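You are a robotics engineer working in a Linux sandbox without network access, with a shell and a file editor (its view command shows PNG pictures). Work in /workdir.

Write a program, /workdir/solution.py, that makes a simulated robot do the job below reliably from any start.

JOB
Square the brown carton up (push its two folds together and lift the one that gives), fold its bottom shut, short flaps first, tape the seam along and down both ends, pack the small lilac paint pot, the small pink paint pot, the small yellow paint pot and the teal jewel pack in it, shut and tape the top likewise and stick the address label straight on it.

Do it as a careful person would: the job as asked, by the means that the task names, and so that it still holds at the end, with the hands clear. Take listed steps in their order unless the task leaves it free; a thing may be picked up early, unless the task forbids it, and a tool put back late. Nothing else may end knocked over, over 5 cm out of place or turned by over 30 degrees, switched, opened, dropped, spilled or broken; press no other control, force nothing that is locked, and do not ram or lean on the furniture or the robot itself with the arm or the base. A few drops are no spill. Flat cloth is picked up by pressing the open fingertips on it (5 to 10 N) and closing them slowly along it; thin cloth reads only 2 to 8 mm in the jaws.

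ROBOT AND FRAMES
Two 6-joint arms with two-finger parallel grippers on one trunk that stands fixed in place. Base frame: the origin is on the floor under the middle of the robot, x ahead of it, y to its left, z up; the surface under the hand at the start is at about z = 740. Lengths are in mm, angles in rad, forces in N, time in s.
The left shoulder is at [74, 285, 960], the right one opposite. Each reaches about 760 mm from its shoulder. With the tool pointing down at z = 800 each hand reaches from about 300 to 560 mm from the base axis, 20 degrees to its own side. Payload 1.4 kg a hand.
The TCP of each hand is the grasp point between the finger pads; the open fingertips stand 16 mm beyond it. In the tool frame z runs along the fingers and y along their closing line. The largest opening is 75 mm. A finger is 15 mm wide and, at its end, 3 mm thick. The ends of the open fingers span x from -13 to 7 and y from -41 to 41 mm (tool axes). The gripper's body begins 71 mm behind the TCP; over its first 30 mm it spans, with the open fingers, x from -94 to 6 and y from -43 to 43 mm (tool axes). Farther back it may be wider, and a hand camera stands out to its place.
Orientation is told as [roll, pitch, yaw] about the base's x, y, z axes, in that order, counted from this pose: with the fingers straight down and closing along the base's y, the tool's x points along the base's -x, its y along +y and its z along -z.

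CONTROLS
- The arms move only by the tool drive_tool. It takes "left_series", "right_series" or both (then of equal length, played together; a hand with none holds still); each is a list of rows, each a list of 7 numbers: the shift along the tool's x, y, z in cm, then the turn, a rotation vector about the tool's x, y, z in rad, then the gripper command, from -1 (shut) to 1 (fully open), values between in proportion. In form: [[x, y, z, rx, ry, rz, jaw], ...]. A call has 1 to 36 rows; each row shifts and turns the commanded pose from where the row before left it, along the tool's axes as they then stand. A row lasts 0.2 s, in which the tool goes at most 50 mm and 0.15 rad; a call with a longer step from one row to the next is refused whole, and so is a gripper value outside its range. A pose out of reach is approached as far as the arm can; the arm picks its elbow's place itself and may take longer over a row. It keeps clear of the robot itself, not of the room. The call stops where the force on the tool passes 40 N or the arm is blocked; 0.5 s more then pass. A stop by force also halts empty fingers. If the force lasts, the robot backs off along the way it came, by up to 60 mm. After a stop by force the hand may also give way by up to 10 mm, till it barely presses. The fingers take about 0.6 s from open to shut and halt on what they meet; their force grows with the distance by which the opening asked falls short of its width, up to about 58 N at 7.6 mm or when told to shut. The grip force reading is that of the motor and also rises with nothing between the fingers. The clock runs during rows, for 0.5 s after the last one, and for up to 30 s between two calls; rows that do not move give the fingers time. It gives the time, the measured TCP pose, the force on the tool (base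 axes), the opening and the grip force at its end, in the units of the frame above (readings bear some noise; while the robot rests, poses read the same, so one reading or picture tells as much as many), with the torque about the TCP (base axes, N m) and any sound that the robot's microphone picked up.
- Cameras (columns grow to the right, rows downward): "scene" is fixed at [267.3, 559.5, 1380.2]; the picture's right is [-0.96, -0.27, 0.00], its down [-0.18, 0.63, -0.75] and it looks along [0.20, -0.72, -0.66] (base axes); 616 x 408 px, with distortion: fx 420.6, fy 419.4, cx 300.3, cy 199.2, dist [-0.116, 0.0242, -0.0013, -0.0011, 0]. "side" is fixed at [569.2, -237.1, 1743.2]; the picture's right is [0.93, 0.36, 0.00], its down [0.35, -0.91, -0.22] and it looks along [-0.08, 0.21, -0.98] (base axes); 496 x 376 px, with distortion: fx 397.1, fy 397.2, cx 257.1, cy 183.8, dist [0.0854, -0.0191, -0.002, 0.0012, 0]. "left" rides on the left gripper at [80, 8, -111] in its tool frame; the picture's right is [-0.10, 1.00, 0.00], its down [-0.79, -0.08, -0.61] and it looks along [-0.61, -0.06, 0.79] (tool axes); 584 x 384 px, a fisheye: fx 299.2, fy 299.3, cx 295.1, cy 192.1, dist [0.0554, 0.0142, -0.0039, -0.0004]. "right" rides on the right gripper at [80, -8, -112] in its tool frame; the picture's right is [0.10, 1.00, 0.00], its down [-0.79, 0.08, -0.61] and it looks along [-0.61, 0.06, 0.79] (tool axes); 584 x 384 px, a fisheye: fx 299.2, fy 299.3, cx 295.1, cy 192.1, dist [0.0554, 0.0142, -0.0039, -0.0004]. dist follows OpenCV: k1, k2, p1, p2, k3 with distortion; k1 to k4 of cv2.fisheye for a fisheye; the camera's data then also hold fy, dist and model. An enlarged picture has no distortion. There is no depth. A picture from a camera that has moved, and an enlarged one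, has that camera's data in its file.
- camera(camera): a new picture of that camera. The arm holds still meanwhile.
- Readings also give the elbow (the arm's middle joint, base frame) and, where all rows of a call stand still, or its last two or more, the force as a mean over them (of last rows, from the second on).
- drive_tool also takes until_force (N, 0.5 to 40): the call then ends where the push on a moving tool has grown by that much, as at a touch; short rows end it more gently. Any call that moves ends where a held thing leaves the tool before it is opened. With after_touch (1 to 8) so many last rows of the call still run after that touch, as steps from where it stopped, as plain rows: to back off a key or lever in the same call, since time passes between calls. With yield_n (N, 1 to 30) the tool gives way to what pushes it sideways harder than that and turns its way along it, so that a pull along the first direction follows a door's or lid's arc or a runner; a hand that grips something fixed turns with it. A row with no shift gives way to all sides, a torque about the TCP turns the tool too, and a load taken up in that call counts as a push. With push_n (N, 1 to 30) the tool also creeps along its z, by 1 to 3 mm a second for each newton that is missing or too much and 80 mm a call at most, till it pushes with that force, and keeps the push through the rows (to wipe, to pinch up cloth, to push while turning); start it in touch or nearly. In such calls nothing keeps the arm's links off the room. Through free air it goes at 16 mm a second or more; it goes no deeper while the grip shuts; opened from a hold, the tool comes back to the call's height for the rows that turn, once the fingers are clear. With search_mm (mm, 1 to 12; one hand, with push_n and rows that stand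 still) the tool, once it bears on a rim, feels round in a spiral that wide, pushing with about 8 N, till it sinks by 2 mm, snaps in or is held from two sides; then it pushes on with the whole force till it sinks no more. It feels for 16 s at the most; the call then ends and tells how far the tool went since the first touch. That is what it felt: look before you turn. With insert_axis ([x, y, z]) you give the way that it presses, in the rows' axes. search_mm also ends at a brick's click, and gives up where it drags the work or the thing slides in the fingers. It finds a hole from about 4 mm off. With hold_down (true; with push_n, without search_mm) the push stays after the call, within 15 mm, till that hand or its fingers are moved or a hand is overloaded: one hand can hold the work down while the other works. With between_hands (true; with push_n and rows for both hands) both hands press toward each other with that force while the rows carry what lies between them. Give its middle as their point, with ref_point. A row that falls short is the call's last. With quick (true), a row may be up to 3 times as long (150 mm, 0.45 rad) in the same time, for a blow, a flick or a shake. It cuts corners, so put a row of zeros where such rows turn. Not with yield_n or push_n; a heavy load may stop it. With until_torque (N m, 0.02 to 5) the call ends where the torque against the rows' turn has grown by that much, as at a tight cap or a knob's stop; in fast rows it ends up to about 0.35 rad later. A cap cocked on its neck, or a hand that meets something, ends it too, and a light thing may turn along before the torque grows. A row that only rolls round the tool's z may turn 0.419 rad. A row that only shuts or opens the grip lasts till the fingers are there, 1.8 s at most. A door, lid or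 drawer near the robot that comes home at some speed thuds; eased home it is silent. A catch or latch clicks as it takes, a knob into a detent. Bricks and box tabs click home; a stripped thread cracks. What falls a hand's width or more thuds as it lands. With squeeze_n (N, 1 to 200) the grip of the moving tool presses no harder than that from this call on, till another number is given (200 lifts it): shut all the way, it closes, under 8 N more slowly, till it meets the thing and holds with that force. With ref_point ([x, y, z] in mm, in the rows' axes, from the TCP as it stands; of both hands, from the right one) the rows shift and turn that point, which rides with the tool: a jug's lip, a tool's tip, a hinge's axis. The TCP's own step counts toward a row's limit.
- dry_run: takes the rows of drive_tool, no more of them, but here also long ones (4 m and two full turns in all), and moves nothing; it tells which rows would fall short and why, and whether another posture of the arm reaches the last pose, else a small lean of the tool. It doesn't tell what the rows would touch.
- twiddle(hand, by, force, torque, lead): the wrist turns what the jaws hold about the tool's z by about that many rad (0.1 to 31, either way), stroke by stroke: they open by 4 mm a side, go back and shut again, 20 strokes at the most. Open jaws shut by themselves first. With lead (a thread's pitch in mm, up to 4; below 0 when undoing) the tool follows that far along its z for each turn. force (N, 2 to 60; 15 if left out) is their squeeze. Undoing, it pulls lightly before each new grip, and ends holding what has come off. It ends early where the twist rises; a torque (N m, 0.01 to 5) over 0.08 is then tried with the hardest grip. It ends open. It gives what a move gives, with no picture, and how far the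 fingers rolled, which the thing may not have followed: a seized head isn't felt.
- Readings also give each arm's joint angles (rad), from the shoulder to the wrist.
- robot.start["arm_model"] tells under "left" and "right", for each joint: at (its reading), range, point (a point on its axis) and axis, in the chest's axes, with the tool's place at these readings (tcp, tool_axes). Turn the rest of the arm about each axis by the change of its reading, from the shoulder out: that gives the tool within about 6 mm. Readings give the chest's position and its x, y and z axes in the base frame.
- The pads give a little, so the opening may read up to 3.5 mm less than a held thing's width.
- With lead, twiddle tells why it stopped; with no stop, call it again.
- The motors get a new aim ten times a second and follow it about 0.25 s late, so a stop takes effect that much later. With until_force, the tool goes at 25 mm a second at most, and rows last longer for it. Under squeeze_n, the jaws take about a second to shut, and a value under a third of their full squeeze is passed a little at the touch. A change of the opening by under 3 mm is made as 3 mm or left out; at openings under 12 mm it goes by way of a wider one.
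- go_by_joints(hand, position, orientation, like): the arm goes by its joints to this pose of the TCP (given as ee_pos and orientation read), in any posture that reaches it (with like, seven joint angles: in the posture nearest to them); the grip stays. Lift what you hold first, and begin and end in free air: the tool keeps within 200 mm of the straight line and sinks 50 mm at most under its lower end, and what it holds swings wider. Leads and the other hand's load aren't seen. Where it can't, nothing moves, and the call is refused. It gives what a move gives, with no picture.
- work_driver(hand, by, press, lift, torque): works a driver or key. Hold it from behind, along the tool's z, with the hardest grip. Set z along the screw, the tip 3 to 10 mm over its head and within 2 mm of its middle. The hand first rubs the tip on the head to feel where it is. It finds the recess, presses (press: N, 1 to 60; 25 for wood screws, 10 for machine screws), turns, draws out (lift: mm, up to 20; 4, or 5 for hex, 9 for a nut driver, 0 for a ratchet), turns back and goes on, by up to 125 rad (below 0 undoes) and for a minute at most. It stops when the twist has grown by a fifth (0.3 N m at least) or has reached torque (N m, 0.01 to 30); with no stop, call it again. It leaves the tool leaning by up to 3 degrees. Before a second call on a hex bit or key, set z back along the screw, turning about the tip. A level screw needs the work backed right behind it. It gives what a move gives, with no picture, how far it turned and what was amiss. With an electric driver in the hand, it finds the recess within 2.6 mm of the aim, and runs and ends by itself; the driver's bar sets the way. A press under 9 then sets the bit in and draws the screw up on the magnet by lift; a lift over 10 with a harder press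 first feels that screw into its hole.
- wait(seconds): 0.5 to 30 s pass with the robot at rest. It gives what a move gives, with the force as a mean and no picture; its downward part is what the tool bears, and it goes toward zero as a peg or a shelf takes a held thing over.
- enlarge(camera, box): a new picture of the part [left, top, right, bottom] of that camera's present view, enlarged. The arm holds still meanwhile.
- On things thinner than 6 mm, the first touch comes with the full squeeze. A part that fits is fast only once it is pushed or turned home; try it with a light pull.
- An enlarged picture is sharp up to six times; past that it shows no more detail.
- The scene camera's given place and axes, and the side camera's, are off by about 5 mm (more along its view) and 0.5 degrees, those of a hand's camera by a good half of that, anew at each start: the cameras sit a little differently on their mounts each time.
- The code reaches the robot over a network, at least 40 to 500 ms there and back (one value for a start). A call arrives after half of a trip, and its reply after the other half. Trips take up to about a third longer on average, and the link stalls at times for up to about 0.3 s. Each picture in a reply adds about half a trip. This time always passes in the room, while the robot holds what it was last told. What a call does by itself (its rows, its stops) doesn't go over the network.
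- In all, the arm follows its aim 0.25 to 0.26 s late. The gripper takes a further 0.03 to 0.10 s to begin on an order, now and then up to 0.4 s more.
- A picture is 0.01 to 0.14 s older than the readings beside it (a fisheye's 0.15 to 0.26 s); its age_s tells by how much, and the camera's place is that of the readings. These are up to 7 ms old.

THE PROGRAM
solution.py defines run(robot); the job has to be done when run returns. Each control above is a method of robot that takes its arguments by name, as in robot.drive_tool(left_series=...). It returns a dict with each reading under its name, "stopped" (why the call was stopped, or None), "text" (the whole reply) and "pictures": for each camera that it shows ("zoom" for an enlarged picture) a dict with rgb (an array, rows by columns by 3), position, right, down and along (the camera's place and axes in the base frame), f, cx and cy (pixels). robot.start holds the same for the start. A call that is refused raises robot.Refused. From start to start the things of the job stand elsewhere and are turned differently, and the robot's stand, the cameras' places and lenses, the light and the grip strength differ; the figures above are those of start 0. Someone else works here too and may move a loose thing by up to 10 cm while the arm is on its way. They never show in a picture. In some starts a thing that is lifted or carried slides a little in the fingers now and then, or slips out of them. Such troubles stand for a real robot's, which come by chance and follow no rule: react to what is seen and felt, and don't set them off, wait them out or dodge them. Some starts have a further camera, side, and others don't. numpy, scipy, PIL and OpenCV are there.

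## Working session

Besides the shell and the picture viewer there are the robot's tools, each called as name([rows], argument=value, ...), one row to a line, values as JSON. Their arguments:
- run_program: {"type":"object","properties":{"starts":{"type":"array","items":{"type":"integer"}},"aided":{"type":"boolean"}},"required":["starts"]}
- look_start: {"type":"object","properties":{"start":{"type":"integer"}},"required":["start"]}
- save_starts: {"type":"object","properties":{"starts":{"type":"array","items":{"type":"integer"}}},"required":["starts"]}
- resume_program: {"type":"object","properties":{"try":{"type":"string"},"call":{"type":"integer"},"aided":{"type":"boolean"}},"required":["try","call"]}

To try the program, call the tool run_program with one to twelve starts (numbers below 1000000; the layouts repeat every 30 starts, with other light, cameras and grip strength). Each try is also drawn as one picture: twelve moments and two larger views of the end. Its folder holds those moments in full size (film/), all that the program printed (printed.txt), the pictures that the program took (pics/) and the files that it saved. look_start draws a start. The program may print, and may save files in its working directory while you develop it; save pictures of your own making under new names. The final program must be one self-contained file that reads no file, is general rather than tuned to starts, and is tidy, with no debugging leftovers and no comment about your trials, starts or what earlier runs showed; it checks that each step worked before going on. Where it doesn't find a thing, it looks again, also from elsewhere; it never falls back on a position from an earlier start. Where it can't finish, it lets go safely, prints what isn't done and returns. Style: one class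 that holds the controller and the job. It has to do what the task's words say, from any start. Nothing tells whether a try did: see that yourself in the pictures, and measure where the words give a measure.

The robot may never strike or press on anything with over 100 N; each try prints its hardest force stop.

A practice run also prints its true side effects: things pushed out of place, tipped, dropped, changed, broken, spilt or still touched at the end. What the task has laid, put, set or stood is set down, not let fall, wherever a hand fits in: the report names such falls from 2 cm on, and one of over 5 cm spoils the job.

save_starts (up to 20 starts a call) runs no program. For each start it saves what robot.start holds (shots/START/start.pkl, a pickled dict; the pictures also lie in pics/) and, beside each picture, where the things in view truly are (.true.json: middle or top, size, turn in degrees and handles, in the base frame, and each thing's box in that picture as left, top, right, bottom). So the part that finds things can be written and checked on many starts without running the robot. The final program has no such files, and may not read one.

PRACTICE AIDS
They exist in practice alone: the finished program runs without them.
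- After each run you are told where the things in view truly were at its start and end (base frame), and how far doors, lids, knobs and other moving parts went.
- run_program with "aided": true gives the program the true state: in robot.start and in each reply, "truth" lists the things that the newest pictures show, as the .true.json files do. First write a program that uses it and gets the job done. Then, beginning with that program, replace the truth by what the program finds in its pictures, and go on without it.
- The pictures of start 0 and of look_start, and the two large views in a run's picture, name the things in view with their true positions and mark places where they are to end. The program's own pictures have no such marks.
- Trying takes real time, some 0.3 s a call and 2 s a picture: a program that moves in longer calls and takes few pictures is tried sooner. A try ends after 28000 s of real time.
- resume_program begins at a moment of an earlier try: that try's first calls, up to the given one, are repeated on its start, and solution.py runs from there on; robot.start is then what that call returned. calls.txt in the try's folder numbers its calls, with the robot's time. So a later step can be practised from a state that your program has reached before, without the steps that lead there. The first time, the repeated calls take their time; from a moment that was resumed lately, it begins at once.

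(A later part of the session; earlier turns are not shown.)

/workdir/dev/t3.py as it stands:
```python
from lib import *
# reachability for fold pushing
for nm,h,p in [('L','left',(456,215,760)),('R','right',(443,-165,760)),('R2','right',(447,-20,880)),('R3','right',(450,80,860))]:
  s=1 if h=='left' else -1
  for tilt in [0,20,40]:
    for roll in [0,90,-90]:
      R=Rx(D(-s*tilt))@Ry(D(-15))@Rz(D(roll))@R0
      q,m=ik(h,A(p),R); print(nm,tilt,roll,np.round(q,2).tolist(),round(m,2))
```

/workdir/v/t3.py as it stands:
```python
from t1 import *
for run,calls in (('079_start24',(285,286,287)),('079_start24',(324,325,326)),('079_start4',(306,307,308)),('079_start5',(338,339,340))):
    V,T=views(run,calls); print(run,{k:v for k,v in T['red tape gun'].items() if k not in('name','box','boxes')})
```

```bash
cd /workdir; cat src/i_fold.py; cat dev/tail.py; cat x/e2.py; cat x/t3.py
```

```text
    # ------------------------------------------------------------ moving the carton and folding its flaps

    @staticmethod
    def pinches(out, ahead):
        """Tool axes for a fingertip on a wall that faces out, the handiest first. Its back edge would slip."""
        styles = itertools.product(range(-90, 91, 10), (0, 25, -25, 40, -40, 50, -50, 65, -65), range(-15, 91, 15))
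        styles = sorted(styles, key=lambda style: abs(style[0]) + abs(style[1]) + abs(style[2] - 30))
        return [R for swing, sideways, tilt in styles for R in [lean(ahead + swing, sideways, tilt)] if out @ R[:, 0] < -.08 and beside(R, out)]

    def sliding(self, hand, end, out, R):
        now = self.places['carton']
        way = touch(out * (113.5, 78.5, 0) + UP * min(now.shape[0] - 28, 840), R, -out, -4.5 * out)
        ways, away = towed(way, now, end, .4 + .2 * len(self.packed)), turn('z', end.yaw - now.yaw) @ out
        return ([shifted(way, 45 * out + 15 * UP, force=STILL)], [shifted(way, 12 * out, force=STILL)], [way], ways,
                [shifted(ways[-1], gap * away, force=STILL) for gap in (0, 40)])

    def stage(self, station):
        """How far toward a place the carton can be slid with one pinch, and the task of doing so."""
        now, best, least = self.places['carton'], None, -15
        for share in vec(1, .8, .65, .5, .35, .2) * min(1, 60 / abs(station.yaw - now.yaw + 1e-6)):
            end = now._replace(at=now.at + (station.at - now.at) * share, yaw=now.yaw + (station.yaw - now.yaw) * share)
            yaw = (now.yaw + end.yaw) / 2
            for wall in sorted(range(-180, 181, 90), key=lambda wall: abs(wall + yaw - 90))[:2]:
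                task = {h: (self.sliding, [(end, out, R) for R in self.pinches(out, bearing((now.at + end.at) / 2 - BASE[h]) - yaw)])
                        for h in HANDS for out in [SIDE[h] * heading(wall)]}
                value = self.rehearse('carton', now, [task], GOODS, least + 3)[0]
                if value > least + 3:
                    best, least = (share, end, task), value
                if least > 6:
                    return best
        if best is None:
            raise Trouble('the hands cannot get at the carton')
        return best

    def bring(self, station):
        """Pinch the carton between a fingertip of each hand and slide it to its place, in stages if need be."""
        for _ in range(5):
            share, end, task = self.stage(station)
            self.clear_for('carton', task)
            plan = self.approach('carton', task)
            self.follow(plan, 1, step=15)
            self.settle(*HANDS, tries=1)
            self.follow(plan, 2, step=4, hold=2)
            self.follow(plan, 3, step=9, swing=.05, hold=2)
            self.follow(plan, 4, step=12)
            self.note('carton', end)
            self.locate('carton')
            if share == 1:
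                return

    def usual(self, at, yaw):
        """A place for the carton, moved to the right where the table leaves the tape gun little room."""
        return Place(vec(*at, 0) - vec(0, .35, 0) * max(145 - self.inset(vec(400, 300, 0)), 0), yaw)

    def set_up(self, yaw, swings, tasks, at=WORK, overhang=15, sweep=0):
        """Have the carton stand where some tasks can be done."""
        feet = np.c_[lattice((overhang - 114, 114 - overhang), (overhang - 79, 79 - overhang)), np.zeros(4)]
        self.position('carton', self.bring, self.usual(at, yaw), swings, tasks, feet, sweep)

    def expect(self, short=None, long=None):
        """Note the angle at which the short or the long flaps should now stand."""
        place = self.places['carton']
        flaps = [old if new is None else new for old, new in zip(place.shape[2:], (long, short) * 2)]
        self.note('carton', place._replace(shape=(*place.shape[:2], *flaps)))

    def read_flaps(self, *angles):
        """See at which of some angles each long flap stands."""
        views, place = self.pictures_of(self.middle('carton')), self.places['carton']
        starts = [place._replace(shape=(*place.shape[:2], right, 90, left, 90)) for right in angles for left in angles]
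        self.note('carton', max((fit(views, standing_carton, start, (6, *KINDS['carton'].spread)) for start in starts),
                                key=lambda place: place.match))

    def tucking(self, hand, swing, level):
        """A fingertip takes a short flap over and on down, so that it springs back no higher than level.

        It starts out level: on its back edge it would slip, and let the tube fold up.
        """
        side, rim = SIDE[hand], self.places['carton'].shape[0]

        def push(angle, force=0, gap=0, tilt=level):
            out, on = hinged(vec(-side, 0, 0), angle)
            R = aim(90 + 90 * side + swing * np.interp(angle, (20, 70), (1, .3)),
                    np.interp(angle, (0, 18, 35, 60, 90, 120, 150), (tilt, tilt - 11, tilt - 29, 56, 50, 32, 15)))
            return touch(vec(111.8 * side, 0, rim - 4) + 60 * out - (2 + gap) * on, R, on, force * on)

        return ([shifted(push(0, gap=40), 15 * UP)], [push(0, gap=10)], [push(0, 2), push(18, 4), push(35, 5)],
                [push(a, 5) for a in (55, 75, 90, 105, 120, 135, 150)],
                [push(a) for a in (135, 120, 105, 90, 60)] + [shifted(push(0, gap=25, tilt=50), 30 * UP)])

    def lag(self, plan, leg):
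        """How far a hand has stayed behind at the end of a leg, in the direction in which it pushes."""
        return max((legs[leg][-1].p - self.pose(h)[0]) @ unit(legs[leg][-1].force) for h, legs in plan.items())

    def fold_shorts(self):
        """Fold both short flaps in together; long flaps that lean into their way are first drawn apart."""
        task = {h: (self.tucking, [(swing * SIDE[h], level) for level in (96, 91) for swing in (12, 18, 24)]) for h in HANDS}
        blocked = False
        for _ in range(4):
            if blocked or max(self.places['carton'].shape[2::2]) > 4.5:
                self.spread()
            self.set_up(90, (0, -5, 5, -10, 10, 15), [task])
            plan = self.approach('carton', task)
            self.follow(plan, 1, step=15)
            self.settle(*HANDS, tries=1)
            blocked = self.follow(plan, 2, step=8, hold=2) or self.lag(plan, 2) > 15
            if blocked:
                self.move(**{h: legs[1] + legs[0] for h, legs in plan.items()}, step=12)
                self.inspect('carton')
                continue
            folded = not self.follow(plan, 3, step=8, hold=10) and self.lag(plan, 3) < 8
            self.follow(plan, 4, step=14)
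            self.expect(short=90)
            self.locate('carton')
            if folded:
                return
        raise Trouble('the short flaps do not go down')

    def edging(self, hand, angles, azimuth, tilt):
        """Level fingers bear on a long flap's edge and draw it through some angles."""
        side, shape = SIDE[hand], self.places['carton'].shape
        rim, now = shape[0], np.clip(shape[3 + side], 0, 50)

        def edge(angle):
            out, on = hinged(vec(0, -side, 0), angle)
            R = aim(azimuth, np.interp(angle, (68, 90), (tilt, 78)))
            point = vec(15 * side, 77 * side, rim) + FLAP * out - on * np.interp(angle, (0, 30), (0, 1.7))
            draw = 7.5 * np.clip((angle - now) / (8 + .6 * now), -.5, 1)
            return Way(point - R @ vec(7, 0, 3), R, 0, on * draw - out * np.interp(angle, (0, 20, 70), (11, 9, 0)))

        first, last, clear = edge(now), edge(angles[-1]), np.interp(angles[-1], (0, 90), (35, 75))
        return ([shifted(first, 48 * UP, force=STILL)], [shifted(first, 9 * UP, force=STILL)], [first],
                [edge(max(angle, now) if angle > 0 else angle) for angle in angles],
                [shifted(last, shift, force=STILL) for shift in (20 * UP, clear * UP, vec(0, 70 * side, clear + 20))])

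    def drawing(self, *angles):
        return {h: (self.edging, [(angles, azimuth, tilt) for tilt in (92, 86) for azimuth in azimuths])
                for h, azimuths in zip(HANDS, ((-90, -78, -102, -66), (66, 59, 53)))}

    def draw_longs(self, task):
        """Draw both long flaps together; returns by how much each hand has stayed too high.

        A hand that sinks past its flap's edge comes up again and reaches farther in.
        """
        plan, across = self.approach('carton', task), heading(self.places['carton'].yaw + 90)
        for last in (False, False, True):
            self.follow(plan, 1, step=15, hold=1)
            self.settle(*HANDS)
            self.follow(plan, 2, hold=1)
            missed = [h for h in HANDS if self.pose(h)[0][2] < self.goal[h].p[2] - 18]
            if last or not missed:
                break
            self.move(**{h: [shifted(legs[1][0], 8 * SIDE[h] * across * (h in missed)), legs[0][0]] for h, legs in plan.items()}, step=12)
            for h in missed:
                plan[h] = [[shifted(way, -8 * SIDE[h] * across) for way in leg] for leg in plan[h]]
        self.follow(plan, 3, step=6, hold=10)
        above = vec([self.pose(h)[0][2] - plan[h][3][-1].p[2] for h in HANDS])
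        self.follow(plan, 4, step=14)
        return above

    def spread(self):
        task = self.drawing(-5, -10, -14)
        self.set_up(28, range(-12, 19, 6), [task])
        self.draw_longs(task)
        self.expect(long=-5)
        self.inspect('carton')

    def fold_longs(self, later, sweep):
        """Crease both long flaps shut together; they spring back about half way."""
        task = self.drawing(8, 16, 26, 38, 50, 62, 76, 90)
        for _ in range(3):
            self.set_up(28, range(-12, 19, 6), [task, *later], sweep=sweep)
            above = self.draw_longs(task)
            if -9 < above.min() and above.max() < 27:
                self.expect(long=47)
                return self.inspect('carton')
            self.read_flaps(47, 5)
            self.inspect('carton')
        raise Trouble('the long flaps do not fold')



# ================================================================ DEV ONLY
import pickle, re, sys, os, time, traceback
np.set_printoptions(precision=1, suppress=True, linewidth=170)
LOG = open('log.txt', 'a')
def log(*a): print(*a, file=LOG, flush=True)
class Dev(Packer):
    n = 0; T = {}; verbose = False
    def call(s, control, **k):
        r = super().call(control, **k); s.n += 1
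        s.T = dict(s.T, **{t['name']: t for t in r.get('truth', [])}); s.fresh = {t['name']: t for t in r.get('truth', [])}
        if 'left_ee_pos' in r:
            notes = [l for l in r['text'].split('\n') if l.strip() and not re.match(r'(t:|left_|right_|chest|left joints|right joints|pictures|hardest|stops so)', l)]
            if (notes or r['stopped']) and not (len(notes) == 1 and 'rip' in notes[0]): log(f'#{s.n} note:', repr(r['stopped']), *notes)
        return r
    def move(s, left=None, right=None, **k):
        st = super().move(left, right, **k)
        if s.verbose: s.report(*[h for h, w in zip(HANDS, (left, right)) if w is not None])
        return st
    def look(s, name):
        v = super().look(name); os.makedirs('views', exist_ok=True); keep(f'views/{s.n:03d}_{name}', (v, s.fresh)); return v
    def report(s, *hands):
        for h in hands:
            p, R = s.pose(h); log(f'#{s.n}', h[0], 'at', p, 'err', p - s.goal[h].p, 'rot', np.degrees(rot_vector(R @ s.goal[h].R.T)), 'F', vec(s.reply.get(h + '_mean force', s.reply[h + '_ft_force'])), 'w', s.width(h))
    def save(s, name=''):
        d = {k: v for k, v in s.__dict__.items() if k not in ('robot', 'reply', 'spy', 'move')}
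        pickle.dump(pack(d), open(f'st_{s.n}.pkl', 'wb')); log('== saved', name, 'at call', s.n, 't', s.reply['t'])
    def restore(s, run, n): s.__dict__.update(unpack(pickle.load(open(f'/workdir/runs/{run}/st_{n}.pkl', 'rb'))))
    def bl(s, *a):
        T = getattr(s, 'fresh', {}); o = ''
        for n, t in sorted(T.items(), key=lambda x: x[0].split()[::-1]):
            if 'now' in t and abs(t['now']) > 1.5 and not (n.endswith('wall') and abs(t['now'] - 90) < 3): o += ' ' + ''.join(w[0] for w in n.split()[2:]).rstrip('f') + '=%d' % t['now']
        t = T.get('brown carton inside'); c = T.get('brown carton')
        log(f'#{s.n}', *a, 'T:', o, t and (t['top'], t['yaw']), c and c.get('tilt'))
def pack(x):
    if isinstance(x, tuple) and hasattr(x, '_fields'): return ('__nt__', type(x).__name__, [pack(v) for v in x])
    if isinstance(x, dict): return {k: pack(v) for k, v in x.items()}
    if isinstance(x, (list, tuple)): return type(x)(pack(v) for v in x)
    return x
def unpack(x):
    if isinstance(x, tuple) and len(x) == 3 and isinstance(x[0], str) and x[0] == '__nt__': return globals()[x[1]](*[unpack(v) for v in x[2]])
    if isinstance(x, dict): return {k: unpack(v) for k, v in x.items()}
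    if isinstance(x, (list, tuple)): return type(x)(unpack(v) for v in x)
    return x
def keep(name, x): pickle.dump(pack(x), open(name + '.pkl', 'wb'))
def fetch(f): return unpack(pickle.load(open(f, 'rb')))
def resume(robot, run=None, n=0):
    s = Dev.__new__(Dev); s.robot = robot; s.reply = robot.start
    s.contact = dict.fromkeys(HANDS, 10 * UP); s.cargo = dict.fromkeys(HANDS); s.things = {}
    if run: s.restore(run, n); return s
    shots, s.mount, s.T, s.fixed = fetch('/workdir/runs/040_start24/shots.pkl'); s.error, s.clear = fetch('/workdir/v/err24.pkl')
    s.command, s.bias, s.load, s.n = {}, {}, dict.fromkeys(HANDS), n; s.goal = {h: Way(jaw=robot.start[h + '_width']) for h in HANDS}
    for h in HANDS:
        s.call('go_by_joints', hand=h, position=s.reply[h + '_ee_pos'], orientation=s.reply[h + '_orientation'])
    for h in HANDS: s.adopt(h)
    return s
def zoom(s, name, P, w=80):
    v = s.__dict__.setdefault('fx', {}).get(name) if name in s.fixed else None
    if v is None: v = s.fx[name] = s.look(name)
    hh, ww = v.rgb.shape[:2]; u, t = project(v, P); u = np.clip(u, w, ww - w); t = np.clip(t, w * hh / ww, hh - w * hh / ww)
    return s.call('enlarge', camera=name, box=[int(u - w), int(t - w * hh / ww), int(u + w), int(t + w * hh / ww)])['pictures']['zoom']
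def boxT(s):
    t = s.T.get('brown carton inside'); return vec(t['top']), t['yaw']
def marg(h, ways): return min(inverse(h, w[0], w[1])[1] for w in ways)
def peek(s, hand, P, d, az, tilt, roll=0):
    "hand pose whose camera has P a little above its picture centre, d away"
    R = aim(az, tilt, roll); o, A = s.mount[hand]
    return Way(vec(P) - R @ (A @ unit(vec(0, -.3, 1))) * d - R @ o, R, OPEN)
def ortho(v, o, G, x0, x1, y0, y1, z, k=.5):
    "plane z of frame (o,G); x to the right, y up; ticks every 10/50"
    im = lookup(v.rgb, project(v, grid(o + G @ vec(x0, y1, z), G[:, 0] * k, -G[:, 1] * k, (x1 - x0) / k, (y1 - y0) / k)), cv2.INTER_CUBIC).copy()
    for x in range(-(-x0 // 10) * 10, x1, 10):
        for y in range(-(-y0 // 10) * 10, y1, 10):
            cv2.circle(im, (int((x - x0) / k), int((y1 - y) / k)), 1 if x % 50 == 0 and y % 50 == 0 else 0, (255, 255, 0), -1)
        if x % 50 == 0: cv2.putText(im, str(x), (int((x - x0) / k) - 8, 10), 0, .33, (255, 255, 255))
    for y in range(-(-y0 // 50) * 50, y1, 50): cv2.putText(im, str(y), (0, int((y1 - y) / k) + 3), 0, .33, (255, 255, 255))
    return im
def show(ims, cols=2, name='a'):
    h, w = max(i.shape[0] for i in ims), max(i.shape[1] for i in ims); W = np.zeros((h * -(-len(ims) // cols), w * cols, 3), np.uint8)
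    for k, i in enumerate(ims): W[k // cols * h:k // cols * h + i.shape[0], k % cols * w:k % cols * w + i.shape[1]] = i if i.ndim == 3 else i[..., None]
    cv2.imwrite(f'/workdir/v/{name}.png', W[:, :, ::-1])
def truth_of(T, name):
    try:
        if name == 'tape gun':
            t = T['red tape gun']; return vec(t['centre']) + turn('z', t['yaw']) @ vec(141.5, -50, 0), t['yaw']
        if name == 'label': t = T['address label']; return vec(t['centre']), t['yaw'] + 90
        if name == 'blank': t = T['brown carton']; return vec(t['centre']), t['yaw'] + 180
        if name == 'carton': t = T['brown carton inside']; return vec(t['top']), t['yaw']
        t = [v for k, v in T.items() if k.endswith(name.replace(' pot', ' paint pot'))][0]; return vec(t['centre']), t['yaw']
    except Exception: return None
def brief(a):
    if isinstance(a, Place): return '(%.0f %.0f %.0f°)' % (*a.at[:2], a.yaw)
    if isinstance(a, (float, np.floating)): return '%.0f' % a
    return str(a) if isinstance(a, (str, int)) else None
def traced(name):
    f = getattr(Packer, name)
    def g(s, *a, **k):
        s.depth = getattr(s, 'depth', 0) + 1; log(f'#{s.n} t{s.reply["t"]:.0f}', '>' * s.depth, name, *filter(None, map(brief, a)))
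        try: r = f(s, *a, **k)
        finally: s.depth -= 1
        if name == 'choose_station': log('    station', brief(r[0]), 'stay' if r[0] is s.places[a[0]] else '' if r[1] is r[0] else 'via ' + brief(r[1]))
        return r
    setattr(Dev, name, g)
def _note(s, name, p):
    if p.doubt is not None and sys._getframe(1).f_code.co_name in ('locate', 'approach', 'seek', 'map_table', 'tell_apart'):
        t = truth_of(getattr(s, 'fresh', {}), name)
        log(f'#{s.n}   saw', name, brief(p), vec(p.shape).round() if len(p.shape) else '', 'm%.2f' % p.match, *(('err', (p.at - t[0])[:2], '%.1f°' % wrap(p.yaw - t[1], 180) * ('pot' not in name)) if t else ()))
        if name in ('blank', 'carton'): s.bl()
    return Packer.note(s, name, p)
Dev.note = _note
def _follow(s, plan, leg, hands=HANDS, **k):
    st = Packer.follow(s, plan, leg, hands, **k)
    if s.verbose is not None: log(f'#{s.n}   leg', leg, *[f'{h[0]} err {(s.pose(h)[0] - s.goal[h].p).round()} F {vec(s.reply[h + "_ft_force"]).round()} w{s.width(h):.0f}' for h in plan if h in hands], st or '')
    if getattr(s, 'spy', None): s.spy()
    return st
Dev.follow = _follow
for _n in ('choose_station relocate take convey seek inspect slide_blank open_blank tip_up draw_in ready_gun swing_gun grasp_gun bring spread fold_shorts fold_longs fetch_gun regrip_gun lay_gun tape tape_seam flip pack put_in lower_into withdraw set_down stick_label peel return_gun close').split():
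    if hasattr(Packer, _n): traced(_n)
def attempt(s, *steps):
    for step in steps:
        name, *a = step if isinstance(step, tuple) else (step,)
        try: getattr(s, name)(*a); s.depth = 0; s.save(name)
        except Exception as e:
            log(traceback.format_exc()[-900:]); print('FAILED', name, repr(e)); return False
    return True
def started(robot):
    s = Dev(robot); s.prepare(); s.save('mapped'); return s
def _map(s, shots):
    keep('shots', (shots, s.mount, s.T, s.fixed)); Packer.map_table(s, shots)
Dev.map_table = _map
def again(robot):
    "resume from the newest state saved on this start at this moment"
    import glob
    start = re.search(r'_start(\d+)', os.getcwd()).group(1)
    for f in sorted(glob.glob(f'/workdir/runs/*_start{start}/log.txt'), reverse=True):
        for n, t in re.findall(r'== saved .* at call (\d+) t ([\d.]+)', open(f).read()):
            if -.15 < robot.start['t'] - float(t) < 6:
                s = resume(robot, f.split('/')[-2], int(n)); [s.__dict__.setdefault(k, v) for k, v in dict(station=None, gun_rest=None, held=None, label_skew=None, slips=0, upset=False, closed={'bottom': 0, 'top': 0}).items()]; s.depth = 0; s.packed = list(s.packed); log('resumed', f, n)
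                return s
    raise RuntimeError(f'no state at t {robot.start["t"]}')
def _persist(s, what, step, tries=3):
    def logged():
        try: step()
        except Exception as e:
            log('!! TROUBLE', what, repr(e)[:200], [(f.name, f.lineno) for f in traceback.extract_tb(e.__traceback__) if f.name not in ('g', 'logged', '<lambda>')][-6:]); raise
    if what in getattr(s, 'done', ()): return True
    if getattr(s, 'stop_after', None) in getattr(s, 'done', ()): return True
    ok = Packer.persist(s, what, logged, tries); s.depth = 0
    if ok and 'clear' not in what: s.done = [*getattr(s, 'done', ()), what]; s.save(what.split()[0] + ' ' + what.split()[-1])
    return ok
Dev.persist = _persist
def _saving(name):
    f = getattr(Dev, name)
    def g(s, *a, **k):
        r = f(s, *a, **k); d = s.depth; s.save(name); s.depth = d; return r
    setattr(Dev, name, g)
for _n in ('fold_shorts', 'fold_longs'): _saving(_n)
STEPS = ['find the things', 'square the carton up', 'shut and tape the bottom', 'turn the carton over', 'pack the goods', 'shut and tape the top', 'stick the label on', 'put the tape gun back']
def carry_on(s, first=None, last=None):
    "first, last: indices into STEPS"
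    if first is not None: s.done = STEPS[:first]
    s.stop_after = None if last is None else STEPS[last]; s.work()
def spying(s):
    def spy():
        f = [x.name for x in traceback.extract_stack()]
        if not {'take', 'relocate', 'slide_blank'} & set(f): 
            s.call('camera', camera='side' if 'side' in s.fixed and {'tape_seam', 'put_in'} & set(f) else 'scene'); s.bl()
            if 'put_in' in f and s.packed:
                with contextlib.suppress(Exception): inside(s, GOODS, s.fresh)
    s.spy = spy
def _feel(s):
    r = Packer.feel_gun(s); t = s.fresh.get('red tape gun'); (p, R), (g, A) = s.pose('left'), s.gun_grip
    log(f'#{s.n}   grip', g, 'turned', np.degrees(rot_vector(A @ aim(180, 0).T)), *(('centre err', (p + R @ A.T @ (vec(-141.5, 50, 769) - g) - vec(t['centre']))) if t else ())); return r
Dev.feel_gun = _feel
def inside(s, names=None, T=None):
    t = s.T['brown carton inside']; c, y = vec(t['top']), t['yaw']; Y = s.places['carton'].yaw
    log('   inside' if T is None else '     now', *[f'{n.split()[0]} {((r[0] - c * (1, 1, 0)) @ turn("z", Y + wrap(y - Y, 180))).round()}' + (' %d°' % wrap(r[1] - y, 180)) * ('jewel' in n) for n in names or s.packed for r in [truth_of(T or s.T, n)] if r and norm((r[0] - c)[:2]) < 130])
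def _put(s, *a, f=Dev.put_in):
    f(s, *a)
    if not hasattr(s, 'out'):
        with contextlib.suppress(Exception): inside(s)
        if len(s.packed) != 2: s.save('put')
Dev.put_in = _put
def _roll(s, *stops, **k):
    h = len(s.heard)
    try: return Packer.roll(s, *stops, **k)
    finally:
        A = turn('z', s.seam.yaw).T @ s.pose('left')[1] @ s.gun_grip[1].T
        if s.verbose is not None: log(f'#{s.n}     roll', vec(stops[-1]), 'at', s.roller_at().round(), 'lean %.0f' % math.degrees(math.atan2(-A[0, 0], -A[2, 0])), s.heard[h:].replace('heard: ', ''), true_roller(s) if tuple(stops[-1][:2]) in ((-126, -26), (-50, 12), (76, 12), (125, -35)) and s.verbose is not None else '')
def true_roller(s):
    try:
        heard = s.heard; s.call('camera', camera='scene'); s.heard = heard; T = s.fresh; end = 'top' if s.places['carton'].shape[0] < 880 else 'bottom'
        a, b = (vec(s.T[f'brown carton {w} {end} flap']['centre']) for w in ('front', 'back')); Y = s.seam.yaw + wrap(s.T['brown carton']['yaw'] + 90 * (abs(wrap(s.T['brown carton']['yaw'] - s.seam.yaw, 180)) > 45) - s.seam.yaw, 180)
        n = heading(Y + 90); g = T['red tape gun']; c, h = vec(g['centre']), vec(g['handles'][0]); m = (a + b) / 2
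        return 'TRUE y %.1f z %.0f roll %.1f seamerr %.1f yaw %.1f' % ((c - m) @ n - 1.52 * (h - c) @ n, g['foot_top_z'][0] + 12 - m[2] - 1.7, (h - c) @ n, (s.seam.at - m) @ n, s.seam.yaw - Y)
    except Exception as e: return repr(e)
Dev.roll = _roll
def _seam(s, *a, f=Dev.tape_seam):
    try: f(s, *a)
    except Trouble as e: log('!! tape pass failed:', e); raise
Dev.tape_seam = _seam
def rolling_log(s):
    "log the roller in the true carton's frame after each move of the left hand while it tapes"
    def move(left=None, right=None, **k):
        st = Dev.move(s, left, right, **k); f = [x.name for x in traceback.extract_stack()]
        if left is not None and 'tape_seam' in f and 'approach' not in f and 'travel' not in f:
            if getattr(s, 'zooming', 0): zoom(s, s.zooming, s.pose('left')[0] + s.pose('left')[1] @ s.contact['left'], 50)
            p, R = s.pose('left'); c, yaw = boxT(s); G = turn('z', s.places['carton'].yaw + wrap(yaw - s.places['carton'].yaw, 180)); top = s.places['carton'].shape[0] + 1.7
            A = G.T @ R @ s.gun_grip[1].T
            log(f'#{s.n}     roller', (p + R @ s.contact['left'] - vec(c[0], c[1], top)) @ G, 'lag', s.roller_lag(), 'lean %.0f axis' % math.degrees(math.atan2(-A[0, 0], -A[2, 0])), np.degrees(A[[0, 2], 2]), 'F', (vec(s.reply['left_ft_force']) @ G).round())
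        return st
    s.move = move
def midway(robot, run, n, **places):
    "resume at any moment from the state saved at call n, with things re-measured from the truth"
    s = resume(robot, run, n); s.depth = 0; s.verbose = False; s.slips = 0; s.upset = False; s.__dict__.setdefault('closed', {'bottom': 0, 'top': 0})
    for h in HANDS: s.goal[h] = s.goal[h]._replace(jaw=robot.start[h + '_width']); s.adopt(h, False)
    for c in s.fixed: s.look(c)
    for g in GOODS:
        t = truth_of(s.T, g)
        if t and g in s.things and norm((t[0] - s.places[g].at)[:2]) > 15: s.note(g, Place(t[0] * (1, 1, 0), t[1]))
    for name, p in places.items(): s.note(name, p)
    return s
def walls_seen(s):
    c = s.places['carton']; G = turn('z', c.yaw); z = c.shape[0] - 25
    for sgn in (-1, 1):
        P = c.at + G @ vec(sgn * 114, 0, z); best = []
        for hand in HANDS:
            for az in range(-120, 121, 15):
                for tilt in (20, 40, 60):
                    for off in (-40, -20, 0, 20, 40):
                        R = aim(az, tilt); o, A = s.mount[hand]; d = R @ A @ unit(vec(math.tan(deg(off)), -.25, 1)); w = Way(P - 250 * d - R @ o, R, OPEN)
                        sc = -sgn * d @ G[:, 0]
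                        if sc > .25 and s.solve(hand, w)[1] > .1: best.append((sc, hand, w))
        for sc, hand, w in sorted(best, key=lambda b: -b[0]):
            if s.ease(hand, [w]) > 14:
                s.travel(hold=5, **{hand: w}); s.look(hand); log('wall', sgn, hand, '%.2f' % sc, s.n); s.stand_by(hand); break
def run(robot):
    s = Dev(robot); spying(s); s.verbose = False; carry_on(s)
    for n in s.fixed: s.look(n)
    if len(s.done) == 8:
        with contextlib.suppress(Exception): walls_seen(s)
def run(robot):
    s = again(robot); s.verbose = False
    def spy():
        f = [x.name for x in traceback.extract_stack()]
        if 'draw_in' in f: s.call('camera', camera='right'); s.call('camera', camera='scene'); t = s.fresh.get('small yellow paint pot'); log('   pot', t)
    s.spy = spy
    carry_on(s, 4, 4)
```

```bash
cd /workdir; cat src/j_tape.py src/l_label.py
```

```text
    # ------------------------------------------------------------ the tape gun
    # It lies with its handle toward the robot, but tapes only when held with the hand turned half round.
    # So it is first swung round on the table, to a rest where the hand can take it either way.

    @staticmethod
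    def gripping(hand, azimuth, tilt):
        way = Way(HANDLE + vec(min(tilt, 0) * 1.5, 0, 0), aim(azimuth, tilt), 55, STILL)
        return [shifted(way, 75 * UP)], [shifted(way, 35 * UP)], [way]

    def hold_gun(self, p, R):
        """Note the left hand's pose in the frame of the gun that it holds."""
        self.gun_grip = p, R
        self.load['left'] = 4.3, (vec(-127, 33, 765) - p) @ R
        self.contact['left'] = (ROLLER - p) @ R
        self.cargo['left'] = gun_cargo(p, R)

    def holds_gun(self):
        """Whether the left hand still has it; if not, the hand makes way and the gun is looked for."""
        if 18 < self.width('left') < 27:
            return True
        self.drop_gun(self.gun_under_hand())
        self.inspect('tape gun', ['left'])
        return False

    def gun_under_hand(self):
        (p, R), (grip, axes) = self.pose('left'), self.gun_grip
        yaw = bearing(R @ axes[0])
        return Place((p - turn('z', yaw) @ grip) * (1, 1, 0), yaw)

    def drop_gun(self, place):
        self.load['left'], self.cargo['left'], self.contact['left'] = None, None, 10 * UP
        self.gun_grip = GUN_GRIP
        self.move(left=Way(force=STILL), hold=1)
        self.grip('left', 55)
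        self.note('tape gun', place)
        self.move(left=shifted(self.goal['left'], 75 * UP), step=15)

    def grasp_gun(self, recipe, styles):
        """Take the gun by its handle and lift it a little; False if it does not come."""
        plan = self.approach('tape gun', {'left': (recipe, styles)})
        self.follow(plan, 1, step=15)
        self.settle('left')
        self.follow(plan, 2, step=6)
        self.settle('left', tries=1)
        self.grip('left', 0, squeeze_n=200)
        place, (p, R) = self.forget('tape gun'), self.pose('left')
        G, planned = turn('z', place.yaw), plan['left'][2][0]
        self.hold_gun(((p - place.at) @ G) * (1, 0, 1) + HANDLE * (0, 1, 0), G.T @ planned.R)
        if 18 < self.width('left') < 27:
            self.move(left=shifted(self.goal['left'], 22 * UP), step=6, hold=2)
        return self.holds_gun()

    def lay_gun(self, place):
        grip, axes = self.gun_grip
        way = carried(place, [Way(vec(*grip[:2], max(grip[2], GUN_GRIP[0][2])), axes, 0, STILL)])[0]
        if norm(self.goal['left'].p - way.p) > 30:
            self.travel(left=shifted(way, 60 * UP))
        if self.holds_gun():
            self.move(left=shifted(way, 22 * UP), step=8)
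            self.settle('left', tries=1)
            self.move(left=shifted(way, 2 * UP), step=6)
            self.relieve('left')
            self.drop_gun(place)

    def swing_gun(self, station):
        def carrying(hand, *style):
            legs = self.gripping(hand, *style)
            return (*legs, towed(legs[2][0], self.places['tape gun'], station))

        start = self.places['tape gun']
        if self.grasp_gun(carrying, [(0, tilt) for tilt in GUN_TILTS]):
            way = Way(self.gun_grip[0] + 22 * UP, self.gun_grip[1], 0, STILL)
            ways = carried(start, towed(way, start, station))
            for part in (ways[1:3], ways[3:]):
                self.move(left=part, step=14, swing=.07)
                if not self.holds_gun():
                    return
            self.lay_gun(station)
            self.locate('tape gun', ['left'])

    def fetch_gun(self):
        """Take the gun with the hand turned half round."""
        either = [{'left': (self.gripping, styles)} for styles in ([(180, 6)], [(0, tilt) for tilt in GUN_TILTS])]
        feet = vec([(-230, 33, 0), (-105, 90, 0), (-105, 20, 0), (-45, 20, 0)])
        yaw = 70 + self.table.yaw / 3
        ideal = Place(vec(310, 290 + self.table.yaw, 0) - turn('z', yaw) @ HANDLE * (1, 1, 0), yaw)
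        for _ in range(4):
            self.position('tape gun', self.swing_gun, ideal, range(-24, 17, 8), either, feet)
            self.gun_rest = self.places['tape gun']
            if self.grasp_gun(self.gripping, [(180, 6)]):
                return
        raise Trouble('the tape gun does not come up')

    def return_gun(self):
        """Put the gun back as it lay at first."""
        for _ in range(4):
            now = self.inspect('tape gun', ['left'])
            if norm(now.at - self.gun_home.at) < 20 and abs(now.yaw - self.gun_home.yaw) < 8:
                return
            self.swing_gun(self.gun_home)
        raise Trouble('the tape gun is not back in its place')

    def feel_gun(self):
        """Measure how the gun sits in the hand; the scene camera has the last word on where its roller is.

        Returns by how many degrees it has swung in the fingers.
        """
        (p, R), (grip, axes) = self.pose('left'), self.gun_grip
        views = [view._replace(at=grip + axes @ R.T @ (view.at - p), R=axes @ R.T @ view.R)
                 for view in map(self.look, ('left', 'scene'))]
        rough = [fit(views, held_gun, Place(STILL, 0, (pitch, 0)), (4, .5, 2, 4), 8) for pitch in (-7, -3, 0, 3, 7, 12, *range(18, 49, 6))]
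        both, place = max(((place.match, fit(views[1:], held_gun, place, (1, .7, 3, 3), 8)) for place in rough),
                          key=lambda found: found[0] + found[1].match - .018 * min(abs(found[1].shape[0]), 8))
        if both > .3:
            swung = turn('z', place.yaw) @ turn('y', place.shape[0])
            origin = place.at + turn('z', place.yaw) @ (HANDLE + place.shape[1] * UP) - swung @ HANDLE
            self.hold_gun((grip - origin) @ swung, swung.T @ axes)
        return math.degrees(norm(rot_vector(self.gun_grip[1].T @ aim(180, 0))))

    def ready_gun(self):
        """Hold the gun over the carton; where it has swung in the fingers, take it anew."""
        for allowed in (9, 12, 15, 20):
            if self.cargo['left'] is None:
                self.set_up(28, range(-12, 19, 6), [self.taping()])
                self.station = self.places['carton']
                self.fetch_gun()
            self.stand_by('right')
            self.travel(hold=4, left=carried(self.places['carton'], self.rolling('left')[0])[0])
            if self.holds_gun():
                if self.feel_gun() < allowed:
                    return
                self.lay_gun(self.gun_rest)
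        raise Trouble('the tape gun does not stay in the fingers')

    # ------------------------------------------------------------ taping
    # The tape sticks only where the roller presses on the seam. It is heard to rip off the roll as it is laid,
    # and to snap where the strip parts.

    def roller(self, x, z, tilt, ahead=0, down=0):
        """The way that has the roller's middle at x along the seam and z above it, the gun leaning ahead by the tilt."""
        grip, axes = self.gun_grip
        G = turn('y', tilt) @ vec([0, -1, 0], [0, 0, 1], [-1, 0, 0])
        middle = vec(x, 0, self.places['carton'].shape[0] + 1.7 + z)
        return Way(middle + G @ (grip - ROLLER), G @ axes, 0, vec(ahead, 0, -down))

    def rolling(self, hand, drift=0):
        """The gun's start and its farthest poses; the drift allows for the carton's giving way to the right."""
        stops = ((-160, 75, 0), (-150, 21, 20), (-143, -50, 18), (-126, -50, 9), (-104, 12, 12), (100, 12, 46), (134, 6, 56),
                 (125, -66, 58), (132, -60, 25), (154, -60, 30), (154, 50, 30))
        cargo = gun_cargo(*self.gun_grip)
        first, *rest = (shifted(self.roller(*stop), vec(0, -drift, 0), cargo=cargo) for stop in stops)
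        return [shifted(first, vec(0, 35, 0))], rest

    def barring(self, hand, azimuth):
        """The shut right fingers lie across both long flaps: first ahead of the roller, then behind it."""
        top = self.places['carton'].shape[0] + 1.7

        def bar(x, angle, force=0, lift=0, back=0):
            R = aim(azimuth, np.interp(angle, (45, 90), (78, 86)))
            across = np.interp(angle, (45, 90), (37, 25)) / math.sin(deg(azimuth)) - back
            point = vec(x, 0, top + FLAP * math.cos(deg(angle)) + lift) + across * heading(azimuth)
            return Way(point - R @ vec(7, 0, 16), R, 0, -force * UP)

        def leave(x):
            return [bar(x, 90), bar(x, 90, lift=20), bar(x, 90, lift=45, back=90)]

        return ([bar(48, 45, lift=55)], [bar(48, 45, lift=18)], [bar(48, a, np.interp(a, (45, 90), (3, 18))) for a in (45, 58, 68, 78, 90)],
                leave(48), [bar(-30, 90, lift=45, back=90), bar(-30, 90, lift=22), bar(-30, 90, 18)], leave(-30))

    def taping(self, drift=10):
        return {'left': (self.rolling, [(drift,)]), 'right': (self.barring, [(73,), (68,), (64,), (81,)])}

    def roller_at(self):
        """Where the roller is: along the seam, to its left and above it."""
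        p, R = self.pose('left')
        return (p + R @ self.contact['left'] - self.seam.at) @ turn('z', self.seam.yaw) - (self.places['carton'].shape[0] + 1.7) * UP

    def correct_seam(self, shift):
        self.seam = self.seam._replace(at=self.seam.at + turn('z', self.seam.yaw) @ shift)

    def roll(self, *stops, lays=False, step=5, **options):
        """Take the roller through some stops, steering it toward the seam; returns whether it laid tape."""
        rips, self.stop = self.heard.count('rip'), stops[-1]
        ways = [shifted(self.roller(*stop), vec(0, self.steer, 0)) for stop in stops]
        if self.move(left=carried(self.seam, ways), step=step, **options):
            raise Trouble('the tape gun is held up')
        self.steer = np.clip(self.steer - .5 * self.roller_at()[1], -7, 7)
        laid = self.heard.count('rip') > rips
        if lays and (not laid or 'snap' in self.heard):
            raise Trouble('the tape does not stick all along')
        return laid

    def round_edge(self, stops, sense):
        """Take the roller up (1) or down (-1) round an edge of the carton, and see that it gets there."""
        self.roll(*stops, step=6, hold=2)
        x, z, tilt = stops[-1][:3]
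        for more in np.arange(1, 8) * .8:
            if (z - self.roller_at()[2]) * sense < 7:
                return
            self.roll((x, z, tilt, .5 + .7 * more * (sense < 0), -sense * more), hold=2)
        raise Trouble('the roller does not get round the edge')

    def tape_near_end(self, press):
        """Start the tape half way down the near wall, and roll it up and on to the flaps."""
        self.roll((-152, 40, 18), (-150, 21, 20), (-143, -50, 18), step=18)
        self.settle('left')
        self.heard = ''
        taken = self.roll((-131, -50, 12, 1), (-126, -50, 9, press), hold=3)
        if not self.roll((-126, -26, 13, press)) and not taken:
            raise Trouble('the tape does not take')
        self.heard = ''
        for z in range(-20, 11, 5):
            laid, at = self.roll((-126, z, min(20, 24 + z * .4), press)), self.roller_at()
            if at[2] > (-28 if laid else -11):
                break
        if at[0] < -119:
            self.correct_seam(vec(max(at[0] + 125.5, -6), 0, 0))
        self.round_edge([(-127, z, 20, 1), (-125, 14, 18, .5), (-107, 16, 14, .5)], 1)
        self.roll((-105, 12, 12, .5, 4), (-104, 12, 12, .5, 10), (-50, 12, 12, .5, 12), lays=True)

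    def tape_top(self):
        """Roll along the seam; as the gun leans over, its roller tends to the left."""
        for x, tilt in ((-8, 22), (34, 36), (76, 46)):
            self.correct_seam(vec(0, -1.3, 0))
            self.roll((x, 12, tilt, .5, 12), step=8, lays=True)

    def tape_far_end(self, press):
        """Roll the tape over the far edge and down the wall, then tip the gun back till its blade cuts."""
        for x in range(92, 130, 4):
            self.roll((x, 12, 46, .5, 9))
            if self.roller_at()[0] > 97:
                break
        self.correct_seam(UP * np.clip(self.roller_at()[2] - 11, -8, 8))
        stops = [(104, 12, 48, .5, 1.5), (118, 13, 52, .5, .5), (135, 6, 56)]
        for z in (-13, -20, -27):
            self.round_edge(stops + [(135, z, 58)], -1)
            self.settle('left')
            self.roll((125, z, 58, -press), hold=3)
            rips = self.heard.count('rip')
            if self.roller_at()[0] > 120:
                self.roll((125, z - 22, 58, -press))
                if self.roller_at()[2] < -14:
                    break
            stops = [(125, z, 58), (135, z, 58)]
        unbroken = 'snap' not in self.heard
        for z in range(-52, -81, -4):
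            self.roll((125, z, 58, -press))
            if self.roller_at()[2] < -43:
                break
            unbroken = 'snap' not in self.heard
        if not unbroken or self.roller_at()[2] > -43 or self.heard.count('rip') == rips:
            raise Trouble('the tape does not stick down the far wall')
        for force in press * vec(1, 1.2, 1.4):
            self.roll(*((x, z + 3, tilt, -force) for x, tilt in ((125, 45), (127, 35), (132, 25))), hold=2)
            if self.heard.endswith('snap'):
                return

    def lift_gun(self):
        x, z, tilt = self.stop[:3]
        out = x + np.sign(x) * 22 * (z < 0)
        stops = (x, z, tilt), (out, z, 20 if x < 0 else 30), (out, 50, 20 if x < 0 else 30)
        self.move(left=carried(self.seam, [self.roller(*stop) for stop in stops]), step=10)

    def tape_seam(self, aside, press):
        """One run of the gun, so far to the left of where the seam is seen."""
        plan, place = self.approach('carton', self.taping(0)), self.places['carton']
        if norm(place.at - self.station.at) > 30 or self.follow(plan, 1, ['right'], step=15):
            raise Trouble('the carton does not stand right for taping')
        self.settle('right', tries=1)
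        if self.follow(plan, 2, ['right'], step=7, hold=4):
            self.move(right=plan['right'][1] + plan['right'][0], step=12)
            raise Trouble('the right hand does not get the flaps down')
        self.expect(long=90)
        self.seam = self.note('carton', self.track(self.pictures_of(self.middle('carton')), 'carton') or self.places['carton'])
        bar, self.steer = self.moved_along(plan, place, self.seam)['right'], 0
        self.correct_seam(vec(0, aside, 0))
        retreat = bar[2][::-1] + bar[1] + bar[0]
        try:
            self.tape_near_end(press)
            self.move(right=bar[3], step=15)
            retreat = bar[3][-1]
            self.tape_top()
            self.move(right=bar[4], step=12, hold=1)
            retreat = bar[5]
            self.tape_far_end(press)
        finally:
            self.lift_gun()
            self.move(right=retreat, step=12)

    def tape(self):
        """Run the gun over the seam until a strip lies on it from end to end."""
        for aside, press in ((0, 6.5), (-4, 6.5), (5, 7), (-9, 7), (10, 7)):
            self.ready_gun()
            try:
                return self.tape_seam(aside, press)
            except Trouble as trouble:
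                print(f'Taping once more: {trouble}')
                self.stand_by('right')
                self.read_flaps(47, 90)
            place = self.places['carton']
            if norm(place.at - self.station.at) > 15 or self.rehearse('carton', place, [self.taping(0)])[0] < 3:
                self.lay_gun(self.gun_rest)
        raise Trouble('the tape does not stick')

    def close(self, end, later, sweep=0):
        """Fold and tape the end that is up, at a place that also suits the task that follows."""
        steps = self.fold_shorts, lambda: self.fold_longs([self.taping(), later], sweep), self.tape
        if self.closed[end] == 2:
            self.inspect('carton')
            self.read_flaps(5, 47, 90)
            self.closed[end] -= min(self.places['carton'].shape[2::2]) < 30
        for step in steps[self.closed[end]:]:
            step()
            self.closed[end] += 1
        if self.cargo['left'] is not None:
            self.stand_by('right')
            self.lay_gun(self.gun_rest)
        if min(self.inspect('carton').shape[2::2]) < 75:
            self.closed[end] = 2
            raise Trouble('the taped flaps have come up again')

    # ------------------------------------------------------------ the label

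    @staticmethod
    def stacked(swing, tilt):
        """Tool axes with one finger over the other, swung to the left about their closing line."""
        return aim(0, tilt, -90) @ turn('y', -swing)

    def peeling(self, hand, swing, tilt):
        """The fingers take the end that stands off the feeder and draw the label up."""
        def tips(x, z, jaw):
            return tip_at(vec(x - 41, 0, 815 + z), self.stacked(swing, tilt), jaw=jaw)

        return ([tips(-36, 12, 30)], [tips(-26, 0, 30)], [tips(0, 0, 30)],
                [tips(x, z, 0) for x, z in ((3, 20), (8, 45), (14, 75), (14, 125))])

    def sticking(self, hand, swing, tilt):
        """The label's free end touches the top first; a left fingertip presses it down toward the right fingers."""
        def held(x, z, jaw=0):
            return tip_at(vec(x, LABEL_ASIDE, RIM['top'] + 1.7 + z), self.stacked(swing, tilt), jaw=jaw)

        def finger(x, y, z, force=0):
            return tip_at(vec(x, y + LABEL_ASIDE, RIM['top'] + 3.7 + z), aim(swing, tilt), -force * UP)

        def dabs(*spots):
            return [finger(*spot, z, force) for spot in spots for z, force in ((14, 0), (3, 0), (0, 6), (0, 6), (3, 0), (14, 0))]

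        if hand == 'left':
            return ([finger(46, 0, 150)], [finger(46, 0, 40)] + dabs((46, 0), (28, 0), (10, 0))[:-2],
                    dabs((10, 0), (-10, 0), (-28, 0), (-44, 0), *lattice((-44, -14, 16, 46), (23, -23)))[4:] + [finger(46, -23, 60)])
        return ([held(-10, 125)], [held(-10, 72), held(-22, 52), held(-33, 28), held(-40, 6)],
                [held(-40, 12, 14)] * 4 + [held(-75, 16, 14), held(-120, 50, 14)])

    def labelling(self):
        return {'left': (self.sticking, [(swing, tilt) for swing in (-90, -115, -135, -70) for tilt in (65, 50, 35)]),
                'right': (self.sticking, [(self.label_skew or 0, 55)])}

    def label_on_feeder(self):
        return fit([self.look(name) for name in self.fixed], KINDS['label'].model, self.places['label'], (1, 1)).match > .4

    def peel(self):
        """Take the label off its feeder, and note by how much the fingers are swung from its length."""
        task = {'right': (self.peeling, [(swing, tilt) for swing in (0, -11, 11, -22, 22, -33, 33) for tilt in (65, 55, 75, 48)])}
        self.clear_for('label', task)
        for _ in range(3):
            plan, place = self.approach('label', task), self.places['label']
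            self.follow(plan, 1, step=8)
            self.settle('right')
            self.follow(plan, 2, step=6)
            self.settle('right')
            self.grip('right', 0, squeeze_n=200)
            self.label_skew = math.degrees(math.asin(self.pose('right')[1][:, 2] @ heading(place.yaw + 90)))
            self.follow(plan, 3, step=5, hold=4)
            self.cargo['right'] = np.vstack([beads(4, (x, 0, 16), (x, y, z)) for x in (-38, 38) for y, z in ((0, 115), (-80, 75))])
            self.travel(hold=4, right=carried(self.places['carton'], self.sticking('right', self.label_skew, 55)[0])[0])
            if not self.label_on_feeder():
                return
            self.cargo['right'] = self.label_skew = None
        raise Trouble('the label does not come off its feeder')

    def stick_label(self):
        if self.cargo['right'] is None:
            if self.label_skew is not None and not self.label_on_feeder():
                raise Trouble('there is no second label to put it right with')
            self.label_skew = None
            self.set_up(25, range(-24, 25, 6), [self.labelling()])
            self.peel()
        task = self.labelling()
        plan = self.approach('carton', {'right': task['right']})
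        self.settle('right')
        self.follow(plan, 1, ['right'], step=5, hold=1)
        self.cargo['right'] = None
        plan['left'] = self.styled('left', self.places['carton'], *task['left'], ['carton'])[0]
        self.travel(left=plan['left'][0][0])
        self.follow(plan, 1, ['left'], step=7, hold=1)
        self.follow(plan, 2, ['right'], step=5)
        self.follow(plan, 2, ['left'], step=8)
        carton = self.inspect('carton')
        wanted = Place(carton.at + turn('z', carton.yaw) @ vec(0, LABEL_ASIDE, RIM['top'] + 2 - 815.5), carton.yaw)
        stuck = fit(self.pictures_of(self.middle('carton')), KINDS['label'].model, wanted, (12, 6))
        if stuck.match < .3 or abs(stuck.yaw - carton.yaw) > 10:
            raise Trouble('the label does not lie straight on the carton')
```

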